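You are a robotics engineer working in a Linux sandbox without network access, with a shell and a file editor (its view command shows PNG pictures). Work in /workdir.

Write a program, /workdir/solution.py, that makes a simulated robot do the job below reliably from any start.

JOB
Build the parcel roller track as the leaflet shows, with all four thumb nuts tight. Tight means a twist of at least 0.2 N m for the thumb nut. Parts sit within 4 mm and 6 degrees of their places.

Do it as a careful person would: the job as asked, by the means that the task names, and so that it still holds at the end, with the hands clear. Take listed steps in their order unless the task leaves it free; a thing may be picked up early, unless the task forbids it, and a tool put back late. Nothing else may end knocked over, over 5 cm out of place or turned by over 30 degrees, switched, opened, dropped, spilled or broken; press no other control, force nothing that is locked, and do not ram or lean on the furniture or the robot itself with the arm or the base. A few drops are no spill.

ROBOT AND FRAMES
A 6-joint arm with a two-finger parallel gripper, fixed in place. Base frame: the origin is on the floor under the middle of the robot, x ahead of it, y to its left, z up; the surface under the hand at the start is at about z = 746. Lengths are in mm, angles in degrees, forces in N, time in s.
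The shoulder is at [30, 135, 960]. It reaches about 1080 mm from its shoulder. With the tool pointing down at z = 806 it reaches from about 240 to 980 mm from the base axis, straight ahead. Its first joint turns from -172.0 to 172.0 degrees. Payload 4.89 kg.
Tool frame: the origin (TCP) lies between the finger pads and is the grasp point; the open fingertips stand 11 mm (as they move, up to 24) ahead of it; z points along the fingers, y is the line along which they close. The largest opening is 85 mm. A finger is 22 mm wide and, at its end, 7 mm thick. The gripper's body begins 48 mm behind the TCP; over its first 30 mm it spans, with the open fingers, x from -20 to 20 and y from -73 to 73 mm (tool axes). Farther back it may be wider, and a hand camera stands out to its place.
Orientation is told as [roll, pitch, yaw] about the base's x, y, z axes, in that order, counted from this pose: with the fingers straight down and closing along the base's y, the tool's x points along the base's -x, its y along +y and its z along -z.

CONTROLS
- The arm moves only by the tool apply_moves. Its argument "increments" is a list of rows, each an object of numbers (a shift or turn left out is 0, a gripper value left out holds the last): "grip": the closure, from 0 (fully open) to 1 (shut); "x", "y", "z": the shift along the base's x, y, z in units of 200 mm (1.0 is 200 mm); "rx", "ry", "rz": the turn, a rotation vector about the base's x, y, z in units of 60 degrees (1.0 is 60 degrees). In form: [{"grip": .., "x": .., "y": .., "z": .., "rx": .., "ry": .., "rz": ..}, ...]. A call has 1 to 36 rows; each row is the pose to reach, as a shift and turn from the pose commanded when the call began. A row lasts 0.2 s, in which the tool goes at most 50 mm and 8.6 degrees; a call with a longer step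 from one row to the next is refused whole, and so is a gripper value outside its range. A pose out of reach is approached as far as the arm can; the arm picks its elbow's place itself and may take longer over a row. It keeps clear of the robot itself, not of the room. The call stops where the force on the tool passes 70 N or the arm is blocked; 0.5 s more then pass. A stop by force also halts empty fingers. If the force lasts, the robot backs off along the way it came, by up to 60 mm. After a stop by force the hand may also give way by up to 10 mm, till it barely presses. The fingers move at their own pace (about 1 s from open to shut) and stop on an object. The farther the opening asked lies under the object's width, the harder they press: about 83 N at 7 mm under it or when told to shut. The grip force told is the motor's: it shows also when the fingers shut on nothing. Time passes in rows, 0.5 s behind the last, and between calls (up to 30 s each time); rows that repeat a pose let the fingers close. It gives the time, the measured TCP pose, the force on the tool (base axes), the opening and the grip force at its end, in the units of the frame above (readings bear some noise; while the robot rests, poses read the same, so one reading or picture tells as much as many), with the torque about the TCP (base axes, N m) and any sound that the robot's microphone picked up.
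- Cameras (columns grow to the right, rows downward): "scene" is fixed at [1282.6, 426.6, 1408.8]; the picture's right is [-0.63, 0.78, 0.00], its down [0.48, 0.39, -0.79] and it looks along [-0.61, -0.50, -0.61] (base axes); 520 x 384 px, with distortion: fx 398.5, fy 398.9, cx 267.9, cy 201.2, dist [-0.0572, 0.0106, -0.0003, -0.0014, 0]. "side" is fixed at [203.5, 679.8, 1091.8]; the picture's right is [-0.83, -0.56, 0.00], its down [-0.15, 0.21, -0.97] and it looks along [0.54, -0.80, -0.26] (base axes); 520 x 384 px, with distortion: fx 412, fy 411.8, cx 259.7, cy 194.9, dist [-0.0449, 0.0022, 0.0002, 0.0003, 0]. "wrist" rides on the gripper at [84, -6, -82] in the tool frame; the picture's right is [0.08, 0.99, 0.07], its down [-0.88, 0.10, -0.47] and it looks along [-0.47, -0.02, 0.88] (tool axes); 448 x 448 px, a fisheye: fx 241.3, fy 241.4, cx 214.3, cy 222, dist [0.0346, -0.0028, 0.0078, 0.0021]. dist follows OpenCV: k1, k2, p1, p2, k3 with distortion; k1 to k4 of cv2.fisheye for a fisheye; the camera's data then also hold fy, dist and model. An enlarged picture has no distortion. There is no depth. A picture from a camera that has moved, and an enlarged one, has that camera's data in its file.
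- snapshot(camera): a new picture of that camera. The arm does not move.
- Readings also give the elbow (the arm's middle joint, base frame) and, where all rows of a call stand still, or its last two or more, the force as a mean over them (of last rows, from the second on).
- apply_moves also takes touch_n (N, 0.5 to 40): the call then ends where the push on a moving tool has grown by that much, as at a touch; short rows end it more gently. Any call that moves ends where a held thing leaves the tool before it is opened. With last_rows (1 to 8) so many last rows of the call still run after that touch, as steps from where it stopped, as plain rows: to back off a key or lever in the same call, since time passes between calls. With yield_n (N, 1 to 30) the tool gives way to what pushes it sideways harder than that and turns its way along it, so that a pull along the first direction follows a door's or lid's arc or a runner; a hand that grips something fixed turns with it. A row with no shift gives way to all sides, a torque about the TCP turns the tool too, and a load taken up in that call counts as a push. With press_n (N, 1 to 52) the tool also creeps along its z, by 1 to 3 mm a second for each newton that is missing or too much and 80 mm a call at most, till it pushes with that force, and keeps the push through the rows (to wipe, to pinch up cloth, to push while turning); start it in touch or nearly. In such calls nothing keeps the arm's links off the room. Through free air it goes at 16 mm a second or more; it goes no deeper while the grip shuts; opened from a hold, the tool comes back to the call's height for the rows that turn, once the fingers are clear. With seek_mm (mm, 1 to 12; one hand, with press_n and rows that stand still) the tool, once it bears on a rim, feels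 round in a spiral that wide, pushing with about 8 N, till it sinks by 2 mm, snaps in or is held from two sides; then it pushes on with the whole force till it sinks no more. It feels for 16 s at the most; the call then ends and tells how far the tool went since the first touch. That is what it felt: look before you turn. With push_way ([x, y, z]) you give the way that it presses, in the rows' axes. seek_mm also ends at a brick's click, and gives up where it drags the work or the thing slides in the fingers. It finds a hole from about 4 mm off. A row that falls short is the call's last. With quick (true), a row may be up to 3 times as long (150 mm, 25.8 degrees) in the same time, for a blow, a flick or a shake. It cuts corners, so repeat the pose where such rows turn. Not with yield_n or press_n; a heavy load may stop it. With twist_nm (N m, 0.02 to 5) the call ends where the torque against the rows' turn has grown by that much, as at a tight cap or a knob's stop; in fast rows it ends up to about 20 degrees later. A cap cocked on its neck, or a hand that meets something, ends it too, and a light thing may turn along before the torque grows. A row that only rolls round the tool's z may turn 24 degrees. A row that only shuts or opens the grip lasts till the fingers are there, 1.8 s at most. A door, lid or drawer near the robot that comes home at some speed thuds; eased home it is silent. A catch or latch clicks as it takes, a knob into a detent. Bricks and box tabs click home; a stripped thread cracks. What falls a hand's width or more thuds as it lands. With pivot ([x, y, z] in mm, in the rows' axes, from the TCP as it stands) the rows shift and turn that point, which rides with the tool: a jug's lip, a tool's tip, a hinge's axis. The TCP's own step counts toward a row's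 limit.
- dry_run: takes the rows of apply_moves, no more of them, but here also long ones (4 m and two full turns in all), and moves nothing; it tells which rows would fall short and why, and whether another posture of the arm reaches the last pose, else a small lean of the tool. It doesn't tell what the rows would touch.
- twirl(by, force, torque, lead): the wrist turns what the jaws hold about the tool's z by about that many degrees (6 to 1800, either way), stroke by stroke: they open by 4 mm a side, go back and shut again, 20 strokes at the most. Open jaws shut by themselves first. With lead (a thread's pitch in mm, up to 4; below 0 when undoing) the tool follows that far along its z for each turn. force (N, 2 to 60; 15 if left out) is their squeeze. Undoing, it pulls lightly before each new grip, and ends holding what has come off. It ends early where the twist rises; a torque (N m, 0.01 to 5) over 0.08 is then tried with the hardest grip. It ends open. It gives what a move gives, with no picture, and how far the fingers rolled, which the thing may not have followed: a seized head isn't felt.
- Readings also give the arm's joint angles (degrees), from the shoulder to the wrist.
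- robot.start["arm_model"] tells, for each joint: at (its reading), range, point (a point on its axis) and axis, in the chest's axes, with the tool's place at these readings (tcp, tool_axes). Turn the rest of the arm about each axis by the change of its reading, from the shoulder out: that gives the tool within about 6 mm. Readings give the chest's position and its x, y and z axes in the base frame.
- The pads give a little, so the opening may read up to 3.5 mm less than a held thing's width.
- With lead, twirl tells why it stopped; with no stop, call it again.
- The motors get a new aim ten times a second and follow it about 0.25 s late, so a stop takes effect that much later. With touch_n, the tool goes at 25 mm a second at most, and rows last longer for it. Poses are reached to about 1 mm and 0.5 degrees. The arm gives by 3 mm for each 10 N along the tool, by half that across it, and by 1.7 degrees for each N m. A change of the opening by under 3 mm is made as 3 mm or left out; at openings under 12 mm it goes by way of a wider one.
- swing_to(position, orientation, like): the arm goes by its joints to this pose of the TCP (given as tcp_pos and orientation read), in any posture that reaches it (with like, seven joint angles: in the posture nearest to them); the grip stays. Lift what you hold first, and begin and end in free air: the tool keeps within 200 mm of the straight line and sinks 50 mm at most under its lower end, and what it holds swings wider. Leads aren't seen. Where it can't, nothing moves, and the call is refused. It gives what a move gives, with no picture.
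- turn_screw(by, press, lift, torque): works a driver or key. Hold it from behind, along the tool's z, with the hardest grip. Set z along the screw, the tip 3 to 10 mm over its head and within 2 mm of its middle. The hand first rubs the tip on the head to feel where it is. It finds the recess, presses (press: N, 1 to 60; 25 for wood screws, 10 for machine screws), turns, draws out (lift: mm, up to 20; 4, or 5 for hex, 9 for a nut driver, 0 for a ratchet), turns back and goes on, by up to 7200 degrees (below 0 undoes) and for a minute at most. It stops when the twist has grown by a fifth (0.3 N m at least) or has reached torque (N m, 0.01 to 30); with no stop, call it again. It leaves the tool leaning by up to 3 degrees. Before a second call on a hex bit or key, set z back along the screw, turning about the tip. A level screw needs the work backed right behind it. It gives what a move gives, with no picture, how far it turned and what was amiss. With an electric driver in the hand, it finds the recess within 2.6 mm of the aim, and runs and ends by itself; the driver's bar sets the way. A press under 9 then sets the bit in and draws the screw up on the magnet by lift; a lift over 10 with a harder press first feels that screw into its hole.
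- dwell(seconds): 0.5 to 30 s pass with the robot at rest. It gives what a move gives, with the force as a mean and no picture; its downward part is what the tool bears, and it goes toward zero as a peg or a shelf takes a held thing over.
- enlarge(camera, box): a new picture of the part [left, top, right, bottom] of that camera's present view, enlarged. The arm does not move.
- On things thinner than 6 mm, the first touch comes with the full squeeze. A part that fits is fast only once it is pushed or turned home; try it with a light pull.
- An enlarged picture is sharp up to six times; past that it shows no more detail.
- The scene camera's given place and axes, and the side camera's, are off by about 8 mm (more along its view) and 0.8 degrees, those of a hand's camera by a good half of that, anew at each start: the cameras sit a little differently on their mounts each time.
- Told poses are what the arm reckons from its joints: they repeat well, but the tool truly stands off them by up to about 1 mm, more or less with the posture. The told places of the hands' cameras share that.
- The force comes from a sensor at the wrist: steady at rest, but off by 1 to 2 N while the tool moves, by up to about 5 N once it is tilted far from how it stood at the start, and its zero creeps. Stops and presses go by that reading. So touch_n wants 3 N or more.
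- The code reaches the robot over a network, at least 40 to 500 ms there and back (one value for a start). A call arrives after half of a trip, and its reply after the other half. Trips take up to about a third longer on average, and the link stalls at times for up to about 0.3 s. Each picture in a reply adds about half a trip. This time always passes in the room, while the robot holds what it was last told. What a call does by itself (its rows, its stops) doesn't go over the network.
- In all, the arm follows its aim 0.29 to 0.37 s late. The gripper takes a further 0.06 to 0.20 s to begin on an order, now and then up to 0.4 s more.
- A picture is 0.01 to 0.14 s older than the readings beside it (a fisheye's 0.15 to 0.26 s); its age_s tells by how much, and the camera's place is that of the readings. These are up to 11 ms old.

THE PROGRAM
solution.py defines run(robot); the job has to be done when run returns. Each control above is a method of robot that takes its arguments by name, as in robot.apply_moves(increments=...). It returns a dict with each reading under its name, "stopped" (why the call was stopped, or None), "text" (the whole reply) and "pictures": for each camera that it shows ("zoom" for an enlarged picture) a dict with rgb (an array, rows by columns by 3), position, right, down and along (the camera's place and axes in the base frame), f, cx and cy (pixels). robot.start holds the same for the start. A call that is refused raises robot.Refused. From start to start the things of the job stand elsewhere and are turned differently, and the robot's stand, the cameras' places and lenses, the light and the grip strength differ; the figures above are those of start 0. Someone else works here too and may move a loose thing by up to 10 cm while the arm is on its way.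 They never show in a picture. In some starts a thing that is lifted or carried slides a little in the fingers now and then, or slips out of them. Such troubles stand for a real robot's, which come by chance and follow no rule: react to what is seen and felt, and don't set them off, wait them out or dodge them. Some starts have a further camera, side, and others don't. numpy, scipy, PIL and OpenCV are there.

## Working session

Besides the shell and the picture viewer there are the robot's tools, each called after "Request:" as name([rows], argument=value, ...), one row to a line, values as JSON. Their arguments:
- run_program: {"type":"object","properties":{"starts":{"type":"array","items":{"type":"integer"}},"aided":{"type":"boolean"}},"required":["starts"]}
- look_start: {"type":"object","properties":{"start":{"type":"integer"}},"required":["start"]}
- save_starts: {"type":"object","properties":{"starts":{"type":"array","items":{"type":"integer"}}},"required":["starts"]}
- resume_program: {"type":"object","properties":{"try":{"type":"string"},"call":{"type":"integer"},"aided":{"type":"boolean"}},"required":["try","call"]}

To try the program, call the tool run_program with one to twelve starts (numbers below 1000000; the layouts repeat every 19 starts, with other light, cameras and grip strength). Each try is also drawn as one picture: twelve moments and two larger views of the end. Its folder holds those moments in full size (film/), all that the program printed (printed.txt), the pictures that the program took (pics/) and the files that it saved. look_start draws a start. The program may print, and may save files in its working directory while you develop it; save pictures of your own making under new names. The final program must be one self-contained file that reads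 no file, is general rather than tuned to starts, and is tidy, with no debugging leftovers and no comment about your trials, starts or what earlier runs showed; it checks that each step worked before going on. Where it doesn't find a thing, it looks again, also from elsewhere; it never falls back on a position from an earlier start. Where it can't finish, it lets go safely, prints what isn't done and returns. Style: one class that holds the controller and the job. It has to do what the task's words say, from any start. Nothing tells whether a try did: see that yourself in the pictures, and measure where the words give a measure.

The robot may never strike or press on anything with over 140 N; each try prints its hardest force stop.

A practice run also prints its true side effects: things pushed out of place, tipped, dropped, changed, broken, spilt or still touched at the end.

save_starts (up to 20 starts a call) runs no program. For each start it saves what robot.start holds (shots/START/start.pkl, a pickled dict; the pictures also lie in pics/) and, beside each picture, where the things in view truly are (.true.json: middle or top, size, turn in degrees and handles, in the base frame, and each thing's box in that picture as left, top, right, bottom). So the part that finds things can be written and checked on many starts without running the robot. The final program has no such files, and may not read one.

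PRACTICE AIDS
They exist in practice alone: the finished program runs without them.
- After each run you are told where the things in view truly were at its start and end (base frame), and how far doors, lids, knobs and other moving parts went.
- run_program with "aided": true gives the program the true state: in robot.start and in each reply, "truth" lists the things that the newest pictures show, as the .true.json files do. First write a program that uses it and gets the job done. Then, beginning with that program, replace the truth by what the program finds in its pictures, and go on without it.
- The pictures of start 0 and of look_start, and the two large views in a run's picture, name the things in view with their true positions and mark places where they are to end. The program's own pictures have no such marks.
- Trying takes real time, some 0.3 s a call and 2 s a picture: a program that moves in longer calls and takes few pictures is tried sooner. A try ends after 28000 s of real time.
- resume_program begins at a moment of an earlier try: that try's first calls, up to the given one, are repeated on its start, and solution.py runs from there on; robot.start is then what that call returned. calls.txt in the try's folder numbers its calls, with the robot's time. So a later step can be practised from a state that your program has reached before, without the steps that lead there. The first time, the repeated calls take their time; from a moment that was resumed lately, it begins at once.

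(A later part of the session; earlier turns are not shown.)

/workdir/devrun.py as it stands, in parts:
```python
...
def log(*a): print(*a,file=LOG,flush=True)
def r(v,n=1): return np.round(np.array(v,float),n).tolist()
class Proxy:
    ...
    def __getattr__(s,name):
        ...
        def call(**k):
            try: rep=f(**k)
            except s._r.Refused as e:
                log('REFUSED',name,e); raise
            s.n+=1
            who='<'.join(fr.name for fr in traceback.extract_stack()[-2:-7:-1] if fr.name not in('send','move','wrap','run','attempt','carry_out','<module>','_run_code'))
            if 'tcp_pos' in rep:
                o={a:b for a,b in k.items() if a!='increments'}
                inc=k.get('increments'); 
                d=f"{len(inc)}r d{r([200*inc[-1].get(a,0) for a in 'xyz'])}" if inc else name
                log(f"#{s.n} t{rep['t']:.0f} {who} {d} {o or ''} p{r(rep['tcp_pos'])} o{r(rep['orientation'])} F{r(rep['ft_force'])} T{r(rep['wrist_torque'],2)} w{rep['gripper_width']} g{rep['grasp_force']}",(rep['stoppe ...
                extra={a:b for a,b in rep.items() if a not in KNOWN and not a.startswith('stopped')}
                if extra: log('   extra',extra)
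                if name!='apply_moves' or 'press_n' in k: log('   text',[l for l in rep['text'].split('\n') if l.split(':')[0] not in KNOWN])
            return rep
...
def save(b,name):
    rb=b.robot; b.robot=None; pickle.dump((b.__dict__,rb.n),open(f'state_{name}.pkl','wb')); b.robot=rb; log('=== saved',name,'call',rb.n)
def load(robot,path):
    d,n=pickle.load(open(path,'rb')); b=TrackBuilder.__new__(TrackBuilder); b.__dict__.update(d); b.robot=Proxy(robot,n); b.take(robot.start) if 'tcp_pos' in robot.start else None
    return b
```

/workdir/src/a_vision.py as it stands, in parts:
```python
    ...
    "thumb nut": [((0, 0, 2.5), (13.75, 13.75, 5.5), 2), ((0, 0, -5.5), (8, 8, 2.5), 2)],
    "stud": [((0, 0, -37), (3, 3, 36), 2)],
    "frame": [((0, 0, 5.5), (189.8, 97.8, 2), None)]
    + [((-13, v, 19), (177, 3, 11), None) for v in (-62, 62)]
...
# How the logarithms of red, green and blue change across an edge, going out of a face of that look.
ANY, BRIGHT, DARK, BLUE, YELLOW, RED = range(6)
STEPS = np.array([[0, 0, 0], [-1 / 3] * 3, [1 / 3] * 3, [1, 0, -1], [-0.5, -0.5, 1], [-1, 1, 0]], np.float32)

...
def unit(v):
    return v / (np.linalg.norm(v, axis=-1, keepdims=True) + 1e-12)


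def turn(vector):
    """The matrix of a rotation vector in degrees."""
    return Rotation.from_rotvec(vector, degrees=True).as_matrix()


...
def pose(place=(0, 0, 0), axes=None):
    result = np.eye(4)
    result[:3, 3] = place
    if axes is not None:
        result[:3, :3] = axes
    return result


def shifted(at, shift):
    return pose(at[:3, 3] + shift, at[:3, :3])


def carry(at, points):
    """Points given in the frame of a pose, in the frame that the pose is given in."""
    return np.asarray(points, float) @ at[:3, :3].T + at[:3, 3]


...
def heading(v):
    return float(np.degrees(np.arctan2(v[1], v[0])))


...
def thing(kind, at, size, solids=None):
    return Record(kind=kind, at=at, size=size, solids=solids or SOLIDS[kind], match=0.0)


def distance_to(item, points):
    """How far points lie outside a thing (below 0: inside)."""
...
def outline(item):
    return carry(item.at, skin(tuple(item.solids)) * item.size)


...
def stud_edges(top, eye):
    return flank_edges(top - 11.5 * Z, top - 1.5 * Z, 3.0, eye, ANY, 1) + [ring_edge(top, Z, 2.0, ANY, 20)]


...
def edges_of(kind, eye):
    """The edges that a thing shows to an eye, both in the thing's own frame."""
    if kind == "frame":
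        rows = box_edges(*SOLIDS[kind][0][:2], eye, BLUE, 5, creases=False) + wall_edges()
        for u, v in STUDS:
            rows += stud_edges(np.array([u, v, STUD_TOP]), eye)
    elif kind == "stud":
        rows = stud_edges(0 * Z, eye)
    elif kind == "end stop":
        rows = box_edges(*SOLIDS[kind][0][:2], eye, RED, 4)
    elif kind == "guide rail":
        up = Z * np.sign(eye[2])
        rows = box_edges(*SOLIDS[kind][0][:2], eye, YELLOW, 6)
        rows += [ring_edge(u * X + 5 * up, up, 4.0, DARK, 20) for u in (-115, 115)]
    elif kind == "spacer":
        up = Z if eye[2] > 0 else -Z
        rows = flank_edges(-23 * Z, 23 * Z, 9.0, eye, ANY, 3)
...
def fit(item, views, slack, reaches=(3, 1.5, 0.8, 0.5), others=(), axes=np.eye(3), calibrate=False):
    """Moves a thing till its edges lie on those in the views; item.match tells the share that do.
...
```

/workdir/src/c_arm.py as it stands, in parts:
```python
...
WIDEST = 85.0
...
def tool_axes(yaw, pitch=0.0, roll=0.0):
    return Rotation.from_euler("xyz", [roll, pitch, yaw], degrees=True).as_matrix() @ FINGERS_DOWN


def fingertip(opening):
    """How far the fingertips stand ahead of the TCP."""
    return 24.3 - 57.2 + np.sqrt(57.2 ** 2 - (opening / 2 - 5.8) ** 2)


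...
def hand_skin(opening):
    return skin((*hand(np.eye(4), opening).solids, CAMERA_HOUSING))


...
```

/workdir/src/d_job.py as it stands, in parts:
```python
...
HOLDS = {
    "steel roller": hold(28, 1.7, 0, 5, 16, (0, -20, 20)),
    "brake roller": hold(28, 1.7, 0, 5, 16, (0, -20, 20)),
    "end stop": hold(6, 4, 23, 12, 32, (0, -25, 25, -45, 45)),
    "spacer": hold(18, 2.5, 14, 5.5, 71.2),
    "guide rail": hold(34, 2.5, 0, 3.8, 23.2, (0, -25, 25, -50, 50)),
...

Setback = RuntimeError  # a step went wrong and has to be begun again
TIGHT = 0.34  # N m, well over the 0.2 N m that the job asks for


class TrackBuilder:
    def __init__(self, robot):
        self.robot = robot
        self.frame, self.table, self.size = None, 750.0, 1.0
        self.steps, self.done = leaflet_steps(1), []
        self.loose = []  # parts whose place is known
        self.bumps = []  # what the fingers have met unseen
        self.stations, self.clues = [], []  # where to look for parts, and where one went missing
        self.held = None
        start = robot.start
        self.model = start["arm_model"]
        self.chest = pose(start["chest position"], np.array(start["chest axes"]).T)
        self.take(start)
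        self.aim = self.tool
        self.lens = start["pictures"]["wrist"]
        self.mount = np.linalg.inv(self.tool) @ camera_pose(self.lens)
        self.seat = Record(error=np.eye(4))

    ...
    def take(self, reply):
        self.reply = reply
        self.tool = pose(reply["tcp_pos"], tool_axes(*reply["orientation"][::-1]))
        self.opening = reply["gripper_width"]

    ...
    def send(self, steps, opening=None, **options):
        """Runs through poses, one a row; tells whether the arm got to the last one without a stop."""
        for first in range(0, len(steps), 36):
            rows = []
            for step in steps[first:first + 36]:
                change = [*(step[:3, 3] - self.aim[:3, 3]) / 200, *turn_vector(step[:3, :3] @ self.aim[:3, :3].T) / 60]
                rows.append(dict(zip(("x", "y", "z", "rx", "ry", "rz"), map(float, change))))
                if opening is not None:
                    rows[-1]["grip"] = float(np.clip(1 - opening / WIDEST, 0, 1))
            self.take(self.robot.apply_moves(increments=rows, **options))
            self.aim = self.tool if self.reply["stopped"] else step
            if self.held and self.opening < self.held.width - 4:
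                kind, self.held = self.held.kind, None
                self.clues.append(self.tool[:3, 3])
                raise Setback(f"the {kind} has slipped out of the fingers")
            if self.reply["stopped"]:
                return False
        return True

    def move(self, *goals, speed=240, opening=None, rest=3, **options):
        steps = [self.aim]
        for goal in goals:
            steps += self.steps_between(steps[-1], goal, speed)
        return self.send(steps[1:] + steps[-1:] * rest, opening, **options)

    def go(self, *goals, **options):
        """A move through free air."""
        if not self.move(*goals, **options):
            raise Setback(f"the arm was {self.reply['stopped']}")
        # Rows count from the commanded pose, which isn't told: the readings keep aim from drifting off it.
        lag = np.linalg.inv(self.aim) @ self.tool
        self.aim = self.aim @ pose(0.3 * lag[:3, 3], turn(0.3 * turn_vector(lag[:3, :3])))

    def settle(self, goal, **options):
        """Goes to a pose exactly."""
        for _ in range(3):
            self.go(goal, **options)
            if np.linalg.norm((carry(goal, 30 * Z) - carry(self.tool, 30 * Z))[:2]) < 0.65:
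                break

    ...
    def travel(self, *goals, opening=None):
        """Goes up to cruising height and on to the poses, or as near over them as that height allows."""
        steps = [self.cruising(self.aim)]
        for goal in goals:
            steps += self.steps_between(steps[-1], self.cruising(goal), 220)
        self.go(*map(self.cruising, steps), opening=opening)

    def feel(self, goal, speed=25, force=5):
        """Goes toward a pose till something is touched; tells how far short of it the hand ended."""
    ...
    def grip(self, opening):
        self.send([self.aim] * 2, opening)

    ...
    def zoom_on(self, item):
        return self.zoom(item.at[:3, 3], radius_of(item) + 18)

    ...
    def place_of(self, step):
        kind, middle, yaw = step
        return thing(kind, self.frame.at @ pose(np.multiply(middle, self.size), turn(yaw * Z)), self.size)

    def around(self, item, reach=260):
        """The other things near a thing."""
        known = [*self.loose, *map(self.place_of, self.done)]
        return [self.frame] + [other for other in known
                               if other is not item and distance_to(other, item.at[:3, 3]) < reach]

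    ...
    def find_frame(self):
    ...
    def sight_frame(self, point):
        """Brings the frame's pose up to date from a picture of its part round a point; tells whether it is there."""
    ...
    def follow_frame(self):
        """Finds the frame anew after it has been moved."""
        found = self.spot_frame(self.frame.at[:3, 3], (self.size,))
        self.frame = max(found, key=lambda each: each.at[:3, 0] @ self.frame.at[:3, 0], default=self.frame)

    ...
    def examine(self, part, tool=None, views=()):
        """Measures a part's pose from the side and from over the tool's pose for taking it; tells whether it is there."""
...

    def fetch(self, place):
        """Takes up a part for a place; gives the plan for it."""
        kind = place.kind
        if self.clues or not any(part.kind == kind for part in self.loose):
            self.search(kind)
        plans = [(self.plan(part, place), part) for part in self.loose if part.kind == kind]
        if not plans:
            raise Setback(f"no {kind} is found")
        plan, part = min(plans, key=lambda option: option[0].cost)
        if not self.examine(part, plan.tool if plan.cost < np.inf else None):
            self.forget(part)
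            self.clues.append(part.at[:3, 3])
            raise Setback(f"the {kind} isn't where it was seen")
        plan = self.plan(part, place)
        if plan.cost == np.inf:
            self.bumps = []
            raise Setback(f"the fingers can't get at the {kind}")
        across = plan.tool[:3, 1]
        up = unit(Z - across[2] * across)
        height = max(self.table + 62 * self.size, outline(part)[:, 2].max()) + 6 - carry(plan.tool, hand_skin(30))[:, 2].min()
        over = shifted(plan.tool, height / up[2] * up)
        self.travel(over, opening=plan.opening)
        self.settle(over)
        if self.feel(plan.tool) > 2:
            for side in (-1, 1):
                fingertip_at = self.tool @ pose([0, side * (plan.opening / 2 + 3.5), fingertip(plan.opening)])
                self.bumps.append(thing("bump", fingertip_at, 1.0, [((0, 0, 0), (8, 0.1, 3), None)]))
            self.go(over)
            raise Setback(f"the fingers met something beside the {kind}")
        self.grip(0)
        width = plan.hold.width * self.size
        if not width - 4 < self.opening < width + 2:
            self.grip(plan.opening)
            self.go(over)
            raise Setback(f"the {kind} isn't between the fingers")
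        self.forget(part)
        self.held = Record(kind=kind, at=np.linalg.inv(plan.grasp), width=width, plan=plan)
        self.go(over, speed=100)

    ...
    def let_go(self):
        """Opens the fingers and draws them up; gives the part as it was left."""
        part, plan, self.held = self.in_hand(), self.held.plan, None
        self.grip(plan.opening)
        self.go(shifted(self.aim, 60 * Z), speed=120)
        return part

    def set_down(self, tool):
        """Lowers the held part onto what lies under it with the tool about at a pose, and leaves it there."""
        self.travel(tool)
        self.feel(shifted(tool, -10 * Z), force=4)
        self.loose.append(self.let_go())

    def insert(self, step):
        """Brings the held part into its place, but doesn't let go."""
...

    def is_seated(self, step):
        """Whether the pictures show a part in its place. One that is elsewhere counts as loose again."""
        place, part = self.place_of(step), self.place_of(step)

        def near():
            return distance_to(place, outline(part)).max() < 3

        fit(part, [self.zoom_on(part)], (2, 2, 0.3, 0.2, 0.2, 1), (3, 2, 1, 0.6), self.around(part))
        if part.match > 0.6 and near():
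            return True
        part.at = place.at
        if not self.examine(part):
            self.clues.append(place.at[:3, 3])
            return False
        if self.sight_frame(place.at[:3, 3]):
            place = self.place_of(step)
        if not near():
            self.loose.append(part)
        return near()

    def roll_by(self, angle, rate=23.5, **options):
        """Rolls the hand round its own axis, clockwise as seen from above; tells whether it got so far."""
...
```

```bash
cd /workdir && grep -n "PRINT" runs/015_start3/log.txt | head -3;  awk '/STEP 12/,0' runs/015_start3/log.txt | head -50 | cut -c1-230
```

```text
73:PRINT Setback: the spacer has slipped out of the fingers.
142:PRINT Setback: the spacer doesn't go into its place.
205:PRINT Setback: the spacer doesn't go into its place.
STEP 12 ('spacer', (115, -80, 32), 0) 89
#50 t105 go<travel<look_from 18r d[-66.3, -616.8, 46.6]  p[447.8, -376.3, 914.3] o[19.9, 0.2, -59.9] F[0.6, 0.2, 0.2] T[-0.03, 0.1, 0.01] w85.2 g0.1 
#52 t107 go<travel<examine 6r d[21.7, 62.6, -46.7]  p[469.6, -313.4, 866.9] o[-0.2, -0.3, -60.0] F[-0.1, -0.5, 0.8] T[0.07, -0.02, 0.0] w85.2 g0.0 
   best/1:pin_down29 spacer m1.00 sc0.73 at[470.7, -313.8, 774.5] d[1.27, -0.07, 0.2] a[0.0, 0.0, -0.0]
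   fit:pin_down30 spacer m1.00 sc0.73 at[470.7, -313.8, 774.5] d[0.01, -0.0, 0.01] a[0.0, 0.0, -0.0]
   fit:examine31 spacer m0.99 sc0.00 at[470.6, -313.7, 774.7] d[-0.09, 0.12, 0.22] a[0.0, 0.0, 0.0]
#54 t112 go<travel<fetch 6r d[1.2, -0.2, 0.2]  p[470.4, -313.9, 867.3] o[0.3, -0.1, -45.2] F[0.0, -0.2, 0.0] T[0.03, 0.0, 0.0] w22.8 g0.0 
#55 t114 go<settle<fetch 4r d[0.1, 0.0, -33.3]  p[470.7, -313.7, 834.1] o[0.3, -0.1, -45.2] F[0.3, 0.1, 0.1] T[-0.02, 0.05, 0.02] w22.8 g0.0 
#56 t116 feel<fetch 7r d[0.0, -0.0, -26.9] {'touch_n': 5} p[470.8, -313.7, 807.5] o[0.3, -0.1, -45.2] F[0.8, -0.3, -0.1] T[0.04, 0.12, 0.01] w22.8 g0.1 
#57 t118 grip<fetch 2r d[0.0, 0.0, 0.0]  p[470.9, -313.6, 807.6] o[-0.3, 0.3, -45.2] F[0.6, -0.5, 0.1] T[0.07, 0.1, 0.01] w18.0 g32.3 
#58 t120 go<fetch 5r d[-0.0, -0.0, 26.9]  p[470.8, -313.7, 834.1] o[-0.3, 0.3, -45.2] F[0.4, 0.0, 0.0] T[0.0, 0.06, -0.01] w18.0 g31.7 
#59 t123 go<travel<insert 13r d[48.0, 324.9, 72.2]  p[519.0, 11.8, 906.0] o[0.1, 0.1, 1.4] F[0.4, -0.4, 0.2] T[0.05, 0.05, 0.0] w18.0 g31.9 
   fit:sight_held32 spacer m0.93 sc0.00 at[519.0, 12.0, 873.3] d[-0.1, 0.11, 0.03] a[-0.1, -0.2, -0.0]
   fit:sight_frame33 frame m0.86 sc0.00 at[595.8, 127.8, 742.8] d[-0.17, 0.27, 0.01] a[-0.0, 0.0, 0.0]
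#62 t126 go<insert 5r d[-0.2, -0.0, -24.9]  p[518.9, 11.3, 881.4] o[0.1, 0.1, 1.4] F[0.5, -0.1, 0.2] T[0.01, 0.07, 0.01] w18.0 g31.3 
#63 t128 go<settle<insert 4r d[-0.1, -0.0, 0.0]  p[518.9, 11.3, 881.5] o[0.1, 0.1, 1.4] F[0.4, 0.1, 0.0] T[-0.02, 0.05, 0.02] w18.0 g32.5 
#64 t130 feel<insert 7r d[-0.1, -0.0, -8.0] {'touch_n': 4} p[518.9, 10.9, 873.8] o[-0.3, 0.4, 1.4] F[0.7, -0.1, 0.7] T[0.01, 0.09, 0.01] w18.0 g32.2 
#65 t132 feel<insert 15r d[0.0, 0.0, -67.0] {'touch_n': 5} p[518.5, 11.5, 850.4] o[-0.3, 0.4, 1.4] F[0.2, 0.1, 0.4] T[-0.02, 0.04, 0.01] w0.0 g25.7 stopped in row 5: the held thing left the tool; the commanded pose is now the meas
PRINT Setback: the spacer has slipped out of the fingers.
#66 t134 go<travel<look_from 8r d[63.5, 2.1, 163.4]  p[581.7, 13.8, 1013.2] o[-0.2, 8.1, 1.3] F[0.4, -0.1, -0.1] T[0.0, 0.07, 0.0] w85.2 g0.0 
   fit:scan34 guide rail m0.99 sc0.88 at[596.4, -119.3, 765.0] d[0.85, -0.99, 1.22] a[0.0, -0.0, -0.6]
#71 t151 go<travel<look_from 10r d[-47.6, 264.8, -63.6]  p[534.4, 278.6, 950.4] o[-20.0, -0.2, 22.8] F[-0.5, 0.0, -0.3] T[-0.01, -0.08, 0.02] w85.2 g0.1 
#73 t154 go<travel<look_from 10r d[11.4, -105.3, 6.3]  p[546.0, 173.4, 956.4] o[19.9, -12.0, 22.4] F[1.7, 0.2, 0.4] T[-0.04, 0.23, 0.11] w85.2 g0.0 
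   best/1:pin_down35 spacer m0.40 sc0.79 at[514.6, 214.0, 808.2] d[0.55, -0.3, -2.48] a[-5.1, 2.1, 0.5]
   best/29:pin_down36 spacer m0.44 sc0.79 at[515.2, 213.4, 808.3] d[0.55, -0.56, 0.1] a[-1.7, -2.1, -8.3]
   fit:examine37 spacer m0.31 sc0.00 at[515.2, 213.4, 808.3] d[-0.02, -0.05, 0.03] a[0.0, 0.0, -0.0]
#75 t160 go<travel<look_from 16r d[182.1, -274.3, -61.4]  p[728.0, -101.3, 895.0] o[-20.1, 0.0, -12.0] F[-0.4, 0.2, -0.3] T[-0.04, -0.04, 0.02] w85.2 g0.1 
#77 t163 go<travel<look_from 10r d[-50.4, -93.1, 6.4]  p[677.0, -193.9, 901.8] o[20.1, -11.9, -11.9] F[1.5, 0.3, 0.1] T[-0.02, 0.2, 0.06] w85.2 g0.0 
   best/1:pin_down38 spacer m0.55 sc0.68 at[671.9, -136.8, 757.8] d[-2.96, 5.68, 2.06] a[-1.2, -0.2, -0.7]
   best/29:pin_down39 spacer m0.66 sc0.68 at[671.7, -136.6, 758.2] d[-0.27, 0.18, 0.43] a[2.4, 0.5, 1.3]
   fit:pin_down40 spacer m0.62 sc0.68 at[671.7, -136.8, 758.4] d[0.02, -0.15, 0.16] a[0.0, 0.0, -0.2]
   fit:examine41 spacer m0.72 sc0.00 at[671.7, -136.8, 758.4] d[-0.03, -0.04, 0.03] a[0.0, 0.0, -0.0]
#79 t170 go<travel<look_from 12r d[-42.8, -73.7, 11.8]  p[635.2, -267.7, 913.2] o[-19.8, -0.1, -14.9] F[-0.1, -0.1, 0.0] T[0.02, 0.01, 0.0] w85.2 g0.0 
#81 t173 go<travel<examine 6r d[-55.4, -38.5, -45.9]  p[579.4, -306.5, 867.5] o[0.1, 0.1, -14.8] F[0.4, -0.2, 0.1] T[0.03, 0.06, 0.01] w85.2 g0.1 
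   best/1:pin_down42 spacer m0.98 sc0.91 at[580.2, -306.1, 774.7] d[0.74, 0.31, 0.62] a[-0.1, 0.2, -0.0]
   fit:pin_down43 spacer m0.98 sc0.91 at[580.2, -306.1, 774.8] d[0.03, -0.0, 0.12] a[-0.0, 0.0, -0.0]
   fit:examine44 spacer m0.94 sc0.00 at[580.3, -306.1, 774.8] d[0.11, -0.06, -0.01] a[0.0, -0.0, -0.0]
#83 t176 go<travel<fetch 4r d[0.8, 0.3, -0.0]  p[579.8, -305.8, 867.6] o[0.1, 0.1, -14.8] F[0.4, -0.5, 0.2] T[0.07, 0.07, 0.02] w22.8 g0.1 
#84 t178 go<settle<fetch 4r d[0.1, -0.1, -33.4]  p[580.6, -306.2, 834.1] o[0.1, 0.1, -14.8] F[0.1, -0.2, 0.5] T[0.04, 0.02, 0.0] w22.8 g0.1 
#85 t180 feel<fetch 7r d[-0.1, 0.0, -26.6] {'touch_n': 5} p[580.2, -306.1, 807.5] o[0.1, 0.1, -15.3] F[0.3, 0.1, 0.6] T[0.0, 0.05, 0.0] w22.8 g0.0 
#86 t182 grip<fetch 2r d[0.0, 0.0, 0.0]  p[580.3, -306.1, 807.7] o[0.1, 0.1, -15.3] F[0.3, 0.4, 0.2] T[-0.04, 0.04, 0.0] w16.8 g31.7 
#87 t184 go<fetch 5r d[0.0, 0.0, 26.6]  p[580.4, -305.9, 834.2] o[0.1, 0.1, -15.3] F[0.9, 0.2, -0.8] T[-0.03, 0.13, -0.01] w16.8 g31.4 
#88 t188 go<travel<insert 13r d[-61.6, 317.4, 72.2]  p[518.3, 11.4, 906.1] o[-0.1, 0.0, 1.1] F[0.1, -0.1, -0.7] T[0.01, 0.01, 0.0] w16.8 g32.0 
   fit:sight_held45 spacer m0.93 sc0.00 at[518.3, 11.4, 873.6] d[0.01, 0.07, -0.17] a[0.0, -0.0, 0.0]
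   fit:sight_frame46 frame m0.88 sc0.00 at[596.0, 127.8, 742.8] d[0.2, 0.02, 0.01] a[-0.0, 0.0, 0.0]
#91 t191 go<insert 5r d[0.4, -0.1, -25.1]  p[518.7, 11.0, 881.3] o[-0.1, 0.0, 1.1] F[0.1, 0.0, 0.0] T[0.0, 0.02, 0.01] w16.8 g31.7 
#92 t192 go<settle<insert 4r d[0.1, 0.1, -0.0]  p[518.8, 11.0, 881.3] o[-0.1, 0.0, 1.1] F[0.3, 0.0, 0.1] T[0.0, 0.03, 0.01] w16.8 g31.7 
#93 t195 feel<insert 7r d[0.0, 0.1, -8.0] {'touch_n': 4} p[518.9, 10.9, 873.2] o[-0.1, 0.0, 1.6] F[0.2, 0.0, 0.2] T[0.0, 0.03, 0.0] w16.8 g31.8 
#94 t196 feel<insert 15r d[0.0, 0.0, -67.0] {'touch_n': 5} p[519.6, 10.8, 865.3] o[-0.1, 0.0, 1.6] F[0.2, -0.3, 0.7] T[0.04, 0.04, 0.01] w16.8 g31.7 stopped in row 4: TOUCH
#95 t198 go<insert 5r d[0.0, 0.0, 22.9]  p[518.6, 11.4, 887.9] o[-0.1, 0.0, 1.6] F[0.0, -0.2, 0.0] T[0.04, 0.0, 0.0] w16.8 g31.7 
```

```bash
cd /workdir && sed -n 275,280p runs/015_start15/calls.txt | cut -c1-200; cat > solution.py <<'E'
import sys; sys.path.insert(0,'/workdir')
from devrun import *
def run(robot):
    b=load(robot,'/workdir/runs/015_start15/state_17.pkl'); b.aim=b.tool
    try:
        log(robot.start['text'])
        for rep in range(14):
            T=[]
            for k in range(4):
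                rp=robot.dwell(seconds=1.0); T.append(rp['wrist_torque'][2])
            U=[]
            for k in range(4):
                b.take(robot.apply_moves(increments=[{}]*3)); U.append(b.reply['wrist_torque'][2])
            log('ANG',b.reply['orientation'][2],'dwell',T,'rows',U, r([np.mean(T),np.mean(U)],2))
            if rep==0: log(rp['text'])
            b.roll_by(6)
            if 'crack' in b.reply['text']: log(b.reply['text']); break
    except Exception as e:
        log(traceback.format_exc()); print('ended:',repr(e))
E
```

```text
275 489.3 s apply_moves
276 490.2 s apply_moves
277 491.2 s apply_moves
278 492.1 s apply_moves
279 493.1 s apply_moves
280 494.0 s apply_moves
```

Request:
resume_program(try="015_start15", call=272, aided=true)

```text
start 15: the program ran to its end; ended at 670 s after 126 calls; force stops 0; side effects: rt nut3 is still touched; picture: runs/016_start15/film.png
truly, at the start (base frame, mm): track frame middle [660.0, -61.0, 796.0], turned -104.0 degrees; steel roller middle [484.0, 289.0, 779.0], turned -15.0 degrees; steel roller middle [522.0, 278.0, 779.0], turned -16.0 degrees; steel roller middle [600.0, 258.0, 779.0], turned -15.0 degrees; steel roller middle [638.0, 248.0, 779.0], turned -15.0 degrees; steel roller middle [561.0, 268.0, 779.0], turned 165.0 degrees; steel roller middle [716.0, 227.0, 779.0], turned -15.0 degrees; brake roller middle [677.0, 237.0, 779.0], turned 165.0 degrees; steel roller middle [754.0, 217.0, 779.0], turned -15.0 degrees; spacer middle [428.0, -524.0, 781.0], turned 83.0 degrees; spacer middle [497.0, -459.0, 789.0], turned 35.0 degrees; spacer middle [511.0, -525.0, 789.0], turned 149.0 degrees; spacer middle [589.0, -490.0, 789.0], turned -126.0 degrees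; guide rail middle [609.0, -346.0, 780.0], turned -180.0 degrees; guide rail middle [612.0, -393.0, 780.0], turned 179.0 degrees; end stop middle [696.0, -511.0, 799.0], turned 89.0 degrees
truly, at the end (base frame, mm): track frame middle [682.0, -98.0, 796.0], turned -123.0 degrees; steel roller middle [484.0, 289.0, 779.0], turned -15.0 degrees; steel roller middle [522.0, 278.0, 779.0], turned -16.0 degrees; steel roller middle [600.0, 258.0, 779.0], turned -15.0 degrees; steel roller middle [638.0, 248.0, 779.0], turned -15.0 degrees; steel roller middle [561.0, 268.0, 779.0], turned 165.0 degrees; steel roller middle [716.0, 227.0, 779.0], turned -15.0 degrees; brake roller middle [677.0, 237.0, 779.0], turned 165.0 degrees; steel roller middle [754.0, 217.0, 779.0], turned -15.0 degrees; spacer middle [497.0, -459.0, 789.0], turned 35.0 degrees; spacer middle [589.0, -490.0, 789.0], turned -126.0 degrees; guide rail middle [619.0, -56.0, 816.0], turned 57.0 degrees; guide rail middle [612.0, -394.0, 780.0], turned 179.0 degrees; end stop middle [696.0, -511.0, 799.0], turned 89.0 degrees; thumb nut middle [460.0, -449.0, 774.0], turned -171.0 degrees; thumb nut middle [678.0, 35.0, 829.0], turned 139.0 degrees
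```

```bash
cd /workdir; cat runs/016_start15/log.txt | cut -c1-260
```

```text
t: 486.4
tcp_pos: [559.0, -149.1, 849.2]
orientation: [0.2, 0.4, -30.6]
ft_force: [-0.8, 3.7, 0.3]
wrist_torque: [-0.13, 0.24, 0.25]
gripper_width: 24.4
grasp_force: 34.9
joint angles: [-31.7, 17.1, 0.0, 117.3, 134.0, 89.8, -1.0]
elbow: [170.1, -60.0, 1366.0]
joints allow a turn about the tool's z of: [170.0, -170.0]
chest position: [0.1, 0.1, 960.0]
chest axes: [[1.0, 0.0, 0.0], [0.0, 1.0, 0.0], [0.0, 0.0, 1.0]]
ANG -30.9 dwell [-0.2, 0.13, 0.22, -0.2] rows [0.23, -0.01, -0.15, 0.21] [-0.01, 0.07]
t: 493.0
tcp_pos: [559.0, -149.1, 849.1]
orientation: [0.2, 0.4, -30.9]
ft_force: [-2.7, 0.3, 0.7]
mean force: [-1.08, 0.9, 0.75]
wrist_torque: [-0.08, -0.26, -0.2]
gripper_width: 24.4
grasp_force: 34.9
joint angles: [-31.6, 17.1, 0.0, 117.3, 134.0, 89.8, -0.7]
elbow: [170.1, -59.9, 1366.0]
chest position: [0.1, 0.1, 960.0]
chest axes: [[1.0, 0.0, 0.0], [0.0, 1.0, 0.0], [0.0, 0.0, 1.0]]
#188 t499 roll_by 1r d[0.0, 0.0, 0.0]  p[559.0, -149.0, 849.0] o[0.1, 0.2, -36.4] F[-1.8, 4.9, 1.2] T[-0.55, 0.47, 0.29] w24.4 g35.1 
ANG -36.9 dwell [-0.28, 0.19, 0.15, 0.24] rows [-0.19, 0.25, 0.33, 0.03] [0.07, 0.11]
#189 t512 roll_by 1r d[0.0, 0.0, 0.0]  p[558.7, -148.7, 848.7] o[0.1, 0.2, -42.5] F[-3.1, 2.9, 1.6] T[-0.53, 0.39, 0.25] w24.8 g34.7 
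ANG -43.0 dwell [0.12, 0.26, 0.19, -0.2] rows [0.06, 0.1, -0.19, -0.07] [0.09, -0.02]
#190 t526 roll_by 1r d[0.0, 0.0, 0.0]  p[559.1, -148.9, 848.8] o[0.1, 0.2, -48.0] F[-1.3, 1.4, 0.9] T[-0.23, 0.54, 0.33] w24.8 g34.8 
ANG -48.7 dwell [0.08, -0.24, -0.12, -0.02] rows [0.12, 0.32, -0.09, -0.21] [-0.08, 0.03]
#191 t538 roll_by 1r d[0.0, 0.0, 0.0]  p[558.7, -149.2, 848.6] o[0.0, 0.2, -54.0] F[-0.8, 1.0, -0.3] T[-0.18, -0.31, 0.58] w24.8 g34.7 
ANG -54.8 dwell [-0.09, -0.17, 0.29, -0.11] rows [-0.16, 0.15, 0.22, 0.27] [-0.02, 0.12]
#192 t552 roll_by 1r d[0.0, 0.0, 0.0]  p[558.9, -148.7, 849.0] o[0.0, 0.3, -59.6] F[-5.7, 3.2, 4.2] T[0.36, 0.41, 0.44] w24.8 g35.0 
ANG -60.8 dwell [0.24, -0.03, 0.07, -0.18] rows [0.2, -0.02, -0.01, -0.05] [0.03, 0.03]
#193 t565 roll_by 1r d[0.0, 0.0, 0.0]  p[559.2, -148.9, 849.0] o[0.0, 0.1, -65.7] F[-4.5, 2.9, 0.3] T[0.25, 0.36, 0.59] w24.8 g34.3 
ANG -66.8 dwell [0.2, 0.3, 0.04, -0.05] rows [0.05, -0.03, -0.05, -0.07] [0.12, -0.02]
#194 t578 roll_by 1r d[0.0, 0.0, 0.0]  p[558.9, -148.9, 848.8] o[0.0, 0.1, -71.4] F[-0.7, 1.0, -0.4] T[-0.18, -0.08, 0.66] w24.8 g34.6 
ANG -72.7 dwell [0.48, 0.22, 0.4, -0.05] rows [0.24, 0.18, 0.25, 0.04] [0.26, 0.18]
#195 t591 roll_by 1r d[0.0, 0.0, 0.0]  p[559.8, -149.2, 848.9] o[-0.1, 0.2, -78.3] F[0.7, 2.0, -0.1] T[-0.26, -0.77, 0.33] w24.8 g34.7 
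ANG -78.6 dwell [0.06, 0.0, 0.19, 0.34] rows [0.41, 0.1, -0.05, 0.33] [0.15, 0.2]
#196 t604 roll_by 1r d[0.0, 0.0, 0.0]  p[559.4, -148.9, 849.0] o[-0.1, 0.3, -84.4] F[-1.7, 0.8, -0.2] T[0.29, 0.25, 0.14] w24.8 g34.9 
ANG -84.6 dwell [0.0, 0.33, 0.06, 0.37] rows [0.36, -0.09, -0.03, 0.34] [0.19, 0.15]
#197 t617 roll_by 1r d[0.0, 0.0, 0.0]  p[559.5, -148.7, 849.1] o[-0.2, 0.2, -89.5] F[0.1, 2.7, 0.2] T[0.16, 0.43, 0.67] w24.8 g34.6 
ANG -90.6 dwell [0.26, 0.48, 0.2, 0.06] rows [0.43, 0.04, 0.0, -0.14] [0.25, 0.08]
#198 t630 roll_by 1r d[0.0, 0.0, 0.0]  p[559.2, -148.3, 849.0] o[-0.3, 0.1, -95.8] F[-3.1, 2.4, -0.4] T[-0.18, -0.62, 0.82] w24.8 g34.3 
ANG -96.8 dwell [0.65, -0.17, 0.42, -0.15] rows [-0.13, -0.16, 0.2, 0.5] [0.19, 0.1]
#199 t644 roll_by 1r d[0.0, 0.0, 0.0]  p[559.1, -148.4, 849.1] o[-0.4, 0.0, -101.3] F[-1.1, 3.5, -0.1] T[-0.17, -0.37, 0.96] w25.2 g34.6 
ANG -102.7 dwell [0.6, -0.04, 0.1, -0.12] rows [0.52, -0.14, -0.05, 0.36] [0.13, 0.17]
#200 t657 roll_by 1r d[0.0, 0.0, 0.0]  p[558.7, -148.5, 849.0] o[-0.3, 0.1, -107.3] F[-3.7, 2.8, -0.1] T[-0.16, -0.33, 0.8] w25.2 g34.3 
ANG -108.5 dwell [0.59, 0.06, 0.04, 0.33] rows [0.45, 0.34, 0.34, 0.08] [0.26, 0.3]
#201 t670 roll_by 1r d[0.0, 0.0, 0.0]  p[558.7, -149.1, 848.9] o[-0.4, -0.4, -113.3] F[-3.9, 1.9, -0.1] T[-0.13, -0.12, 0.84] w25.9 g34.4 
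```

```bash
cd /workdir
python - <<'E'
import re
s=open('src/d_job.py').read()
a=s.index('    def is_seated(self, step):')
s=s[:a]+'''    def is_seated(self, step, proud=0.0):
        """Whether the pictures show a part in its place, or so far over it. One that is elsewhere counts as loose again."""
        def expected():
            return thing(step[0], shifted(self.place_of(step).at, proud * Z), self.size)

        def near():
            return distance_to(expected(), outline(part)).max() < 3

        if not self.sight_frame(expected().at[:3, 3]):
            self.follow_frame()
        part = expected()
        fit(part, [self.zoom_on(part)], (2, 2, 0.3, 0.2, 0.2, 1), (3, 2, 1, 0.6), self.around(part))
        if part.match > 0.7 and near():
            return True
        part = expected()
        if not self.examine(part):
            self.clues.append(expected().at[:3, 3])
            return False
        self.sight_frame(part.at[:3, 3])
        if not near():
            self.loose.append(part)
        return near()

    # ------------------------------------------------------------ tightening a nut

    def roll_to(self, wrist, rate=23.5, **options):
        """Rolls the hand round its own axis to an angle of the last joint; tells whether it got so far."""
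        angle = wrist - self.reply["joint angles"][-1]
        calls = int(abs(angle) / 170) + 1
        for _ in range(calls):
            start, angles = self.aim, np.linspace(0, angle / calls, int(abs(angle) / calls / rate) + 2)[1:]
            if not self.send([start @ pose(axes=turn(each * Z)) for each in angles], **options):
                self.aim = start @ pose(axes=turn(heading(start[:3, :3].T @ self.tool[:3, 0]) * Z))
                return False
        return True

    def turn_home(self):
        """Turns a gripped nut on in small steps; tells whether it is tight. Single readings of the twist are rough."""
        twists = [0.0] * 5
        while np.mean(twists[-5:]) < TIGHT and self.reply["joint angles"][-1] < WRIST_END:
            self.send([self.aim @ pose(axes=turn(4 * Z))])
            twists.append(self.reply["wrist_torque"][2])
        return np.mean(twists[-5:]) > 0.75 * TIGHT

    def tighten(self, step):
        """Screws down the nut that sits on a stud, stroke by stroke."""
        hold = HOLDS["thumb nut"]
        width = hold.width * self.size
        opening = width + 2 * hold.gap
        if not self.sight_frame(self.place_of(step).at[:3, 3]):
            self.follow_frame()
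        nut = self.place_of(step)
        tool = pose(nut.at[:3, 3] + (fingertip(width) - hold.bite * self.size) * Z, tool_axes(heading(nut.at[:3, 3])))
        over = self.reach_for(nut, tool, opening)
        tight = False
        for _ in range(14):
            self.roll_to(-WRIST_END)
            self.grip(0)
            gripped = width - 4 < self.opening < width + 2
            if gripped:
                self.move(shifted(self.aim, -1.5 * Z), rest=0)  # a light push, which follows the thread
                tight = not self.roll_to(WRIST_END - 55, 16, twist_nm=0.12) and self.turn_home()
            self.grip(opening)
            if tight or not gripped:
                break
            self.move(pose(tool[:3, 3], self.aim[:3, :3]), rest=0)
        self.go(pose(over[:3, 3] + 40 * Z, self.aim[:3, :3]), speed=120)
        self.roll_to(0)
        if not tight:
            raise Setback("the thumb nut doesn't get tight")
        if not self.is_seated(step):
            raise Stuck("the thumb nut binds above the guide rail")

    # ------------------------------------------------------------ the whole job

    def put_in(self, step):
        if self.held:
            self.set_down(self.held.plan.tool)
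        self.fetch(self.place_of(step))
        plan = self.held.plan
        if plan.hold is not HOLDS[step[0]]:
            self.set_down(plan.end @ plan.grasp)
            raise Setback(f"the {step[0]} had to be stood on edge")
        self.insert(step)
        self.let_go()
        if not self.is_seated(step, plan.hold.proud):
            raise Setback(f"the {step[0]} isn't in its place")

    def fell_in(self, step):
        """Whether a part that has left the fingers right over its place has fallen into it."""
        middle = self.place_of(step).at[:3, 3]
        if not self.clues or self.held or self.opening > 2 or np.linalg.norm((self.tool[:3, 3] - middle)[:2]) > 70:
            return False
        self.travel(opening=WIDEST)
        return self.is_seated(step, HOLDS[step[0]].proud)

    def carry_out(self, action, step, tries):
        for _ in range(tries):
            try:
                return self.fell_in(step) or action(step)
            except Setback as trouble:
                print(f"Setback: {trouble}.")
        raise Stuck(f"a {step[0]} couldn't be fitted")

    def build(self):
        try:
            self.find_frame()
            for step in self.steps:
                self.carry_out(self.put_in, step, 10)
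                if step[0] == "thumb nut":
                    self.carry_out(self.tighten, step, 3)
                self.done.append(step)
                self.bumps, self.clues = [], []
            print("The roller track is built, with all four thumb nuts tight.")
        except (Setback, Stuck) as trouble:
            left = [step[0] for step in self.steps if step not in self.done]
            print(f"Stopped: {trouble}. Not done:", ", ".join(f"{left.count(kind)} x {kind}" for kind in dict.fromkeys(left)))
        self.withdraw()

    def withdraw(self):
        try:
            if self.held:
                self.set_down(self.held.plan.tool)
            self.travel(self.home)
        except Setback as trouble:
            print(f"The hand couldn't be withdrawn: {trouble}.")


def run(robot):
    TrackBuilder(robot).build()
'''
s=s.replace('''Setback = RuntimeError  # a step went wrong and has to be begun again
TIGHT = 0.34  # N m, well over the 0.2 N m that the job asks for
''','''Setback = RuntimeError  # a step went wrong and has to be begun again
Stuck = TimeoutError  # there is no use in trying again
TIGHT = 0.38  # N m, well over the 0.2 N m that the job asks for
WRIST_END = 158  # how far the last joint is turned either way
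''')
s=s.replace("        self.aim = self.tool\n        self.lens","        self.aim = self.home = self.tool\n        self.lens")
s=s.replace('''            self.take(self.robot.apply_moves(increments=rows, **options))
''','''            try:
                self.take(self.robot.apply_moves(increments=rows, **options))
            except self.robot.Refused as refusal:
                raise Setback(f"a move was refused ({refusal})") from None
''')
old=s[s.index("        across = plan.tool[:3, 1]\n"):s.index("        self.grip(0)\n        width = plan.hold.width")]
s=s.replace(old,"        over = self.reach_for(part, plan.tool, plan.opening)\n")
s=s.replace('''    def fetch(self, place):
        """Takes up a part for a place; gives the plan for it."""
''','''    def reach_for(self, part, tool, opening):
        """Lowers the opened fingers round a part; gives the pose over it from which they came."""
        across = tool[:3, 1]
        up = unit(Z - across[2] * across)
        height = max(self.table + 62 * self.size, outline(part)[:, 2].max()) + 10 - carry(tool, hand_skin(30))[:, 2].min()
        over = shifted(tool, height / up[2] * up)
        self.travel(over, opening=opening)
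        self.settle(over)
        if self.feel(tool) > 2:
            for side in (-1, 1):
                fingertip_at = self.tool @ pose([0, side * (opening / 2 + 3.5), fingertip(opening)])
                self.bumps.append(thing("bump", fingertip_at, 1.0, [((0, 0, 0), (8, 0.1, 3), None)]))
            self.go(over)
            raise Setback(f"the fingers met something beside the {part.kind}")
        return over

    def fetch(self, place):
        """Takes up a part for a place."""
''')
s=s.replace('''        plan, part = min(plans, key=lambda option: option[0].cost)
''','''        # What lies on the frame is in the way, so it goes first.
        plan, part = min(plans, key=lambda each: each[0].cost - 500 * (distance_to(self.frame, outline(each[1])).min() < 15))
''')
open('src/d_job.py','w').write(s)
s=open('src/a_vision.py').read()
s=s.replace('''    "stud": [((0, 0, -37), (3, 3, 36), 2)],\n''','').replace('''    elif kind == "stud":\n        rows = stud_edges(0 * Z, eye)\n''','')
s=s.replace("ANY, BRIGHT, DARK, BLUE, YELLOW, RED = range(6)","ANY, DARK, BLUE, YELLOW, RED = range(5)").replace("[[0, 0, 0], [-1 / 3] * 3, [1 / 3] * 3,","[[0, 0, 0], [1 / 3] * 3,")
open('src/a_vision.py','w').write(s)
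E
grep -n BRIGHT src/*.py
cat > build.sh <<'E'
#!/bin/sh
cd /workdir && cat src/a_vision.py src/b_find.py src/c_arm.py src/d_job.py > solution.py && python -m py_compile solution.py && wc -l solution.py
E
chmod +x build.sh
cat >> devrun.py <<'E'
def instrument(b):
    """log steps and save the state after each one"""
    cls=TrackBuilder; co=cls.carry_out
    def carry_out(self,action,step,tries):
        k=self.steps.index(step); save(self,f'{k}{action.__name__[0]}'); log('STEP',k,action.__name__,step)
        return co(self,action,step,tries)
    cls.carry_out=carry_out
E
cat > drv_full.py <<'E'
import sys; sys.path.insert(0,'/workdir')
from devrun import *
def run(robot):
    b=TrackBuilder(Proxy(robot)); instrument(b)
    try: b.build()
    except Exception as e:
        log(traceback.format_exc()); print('ended:',repr(e))
    save(b,'end')
E
cp drv_full.py solution.py; python -c "
import pickle; s=pickle.load(open('/workdir/shots/0/start.pkl','rb')); print(s['arm_model']['range'])"
```

```text
[[-170.0, 170.0], [-95.0, 112.0], [0.0, 0.0], [2.0, 164.0], [-66.0, 273.0], [-170.0, 170.0], [-175.0, 175.0]]
```

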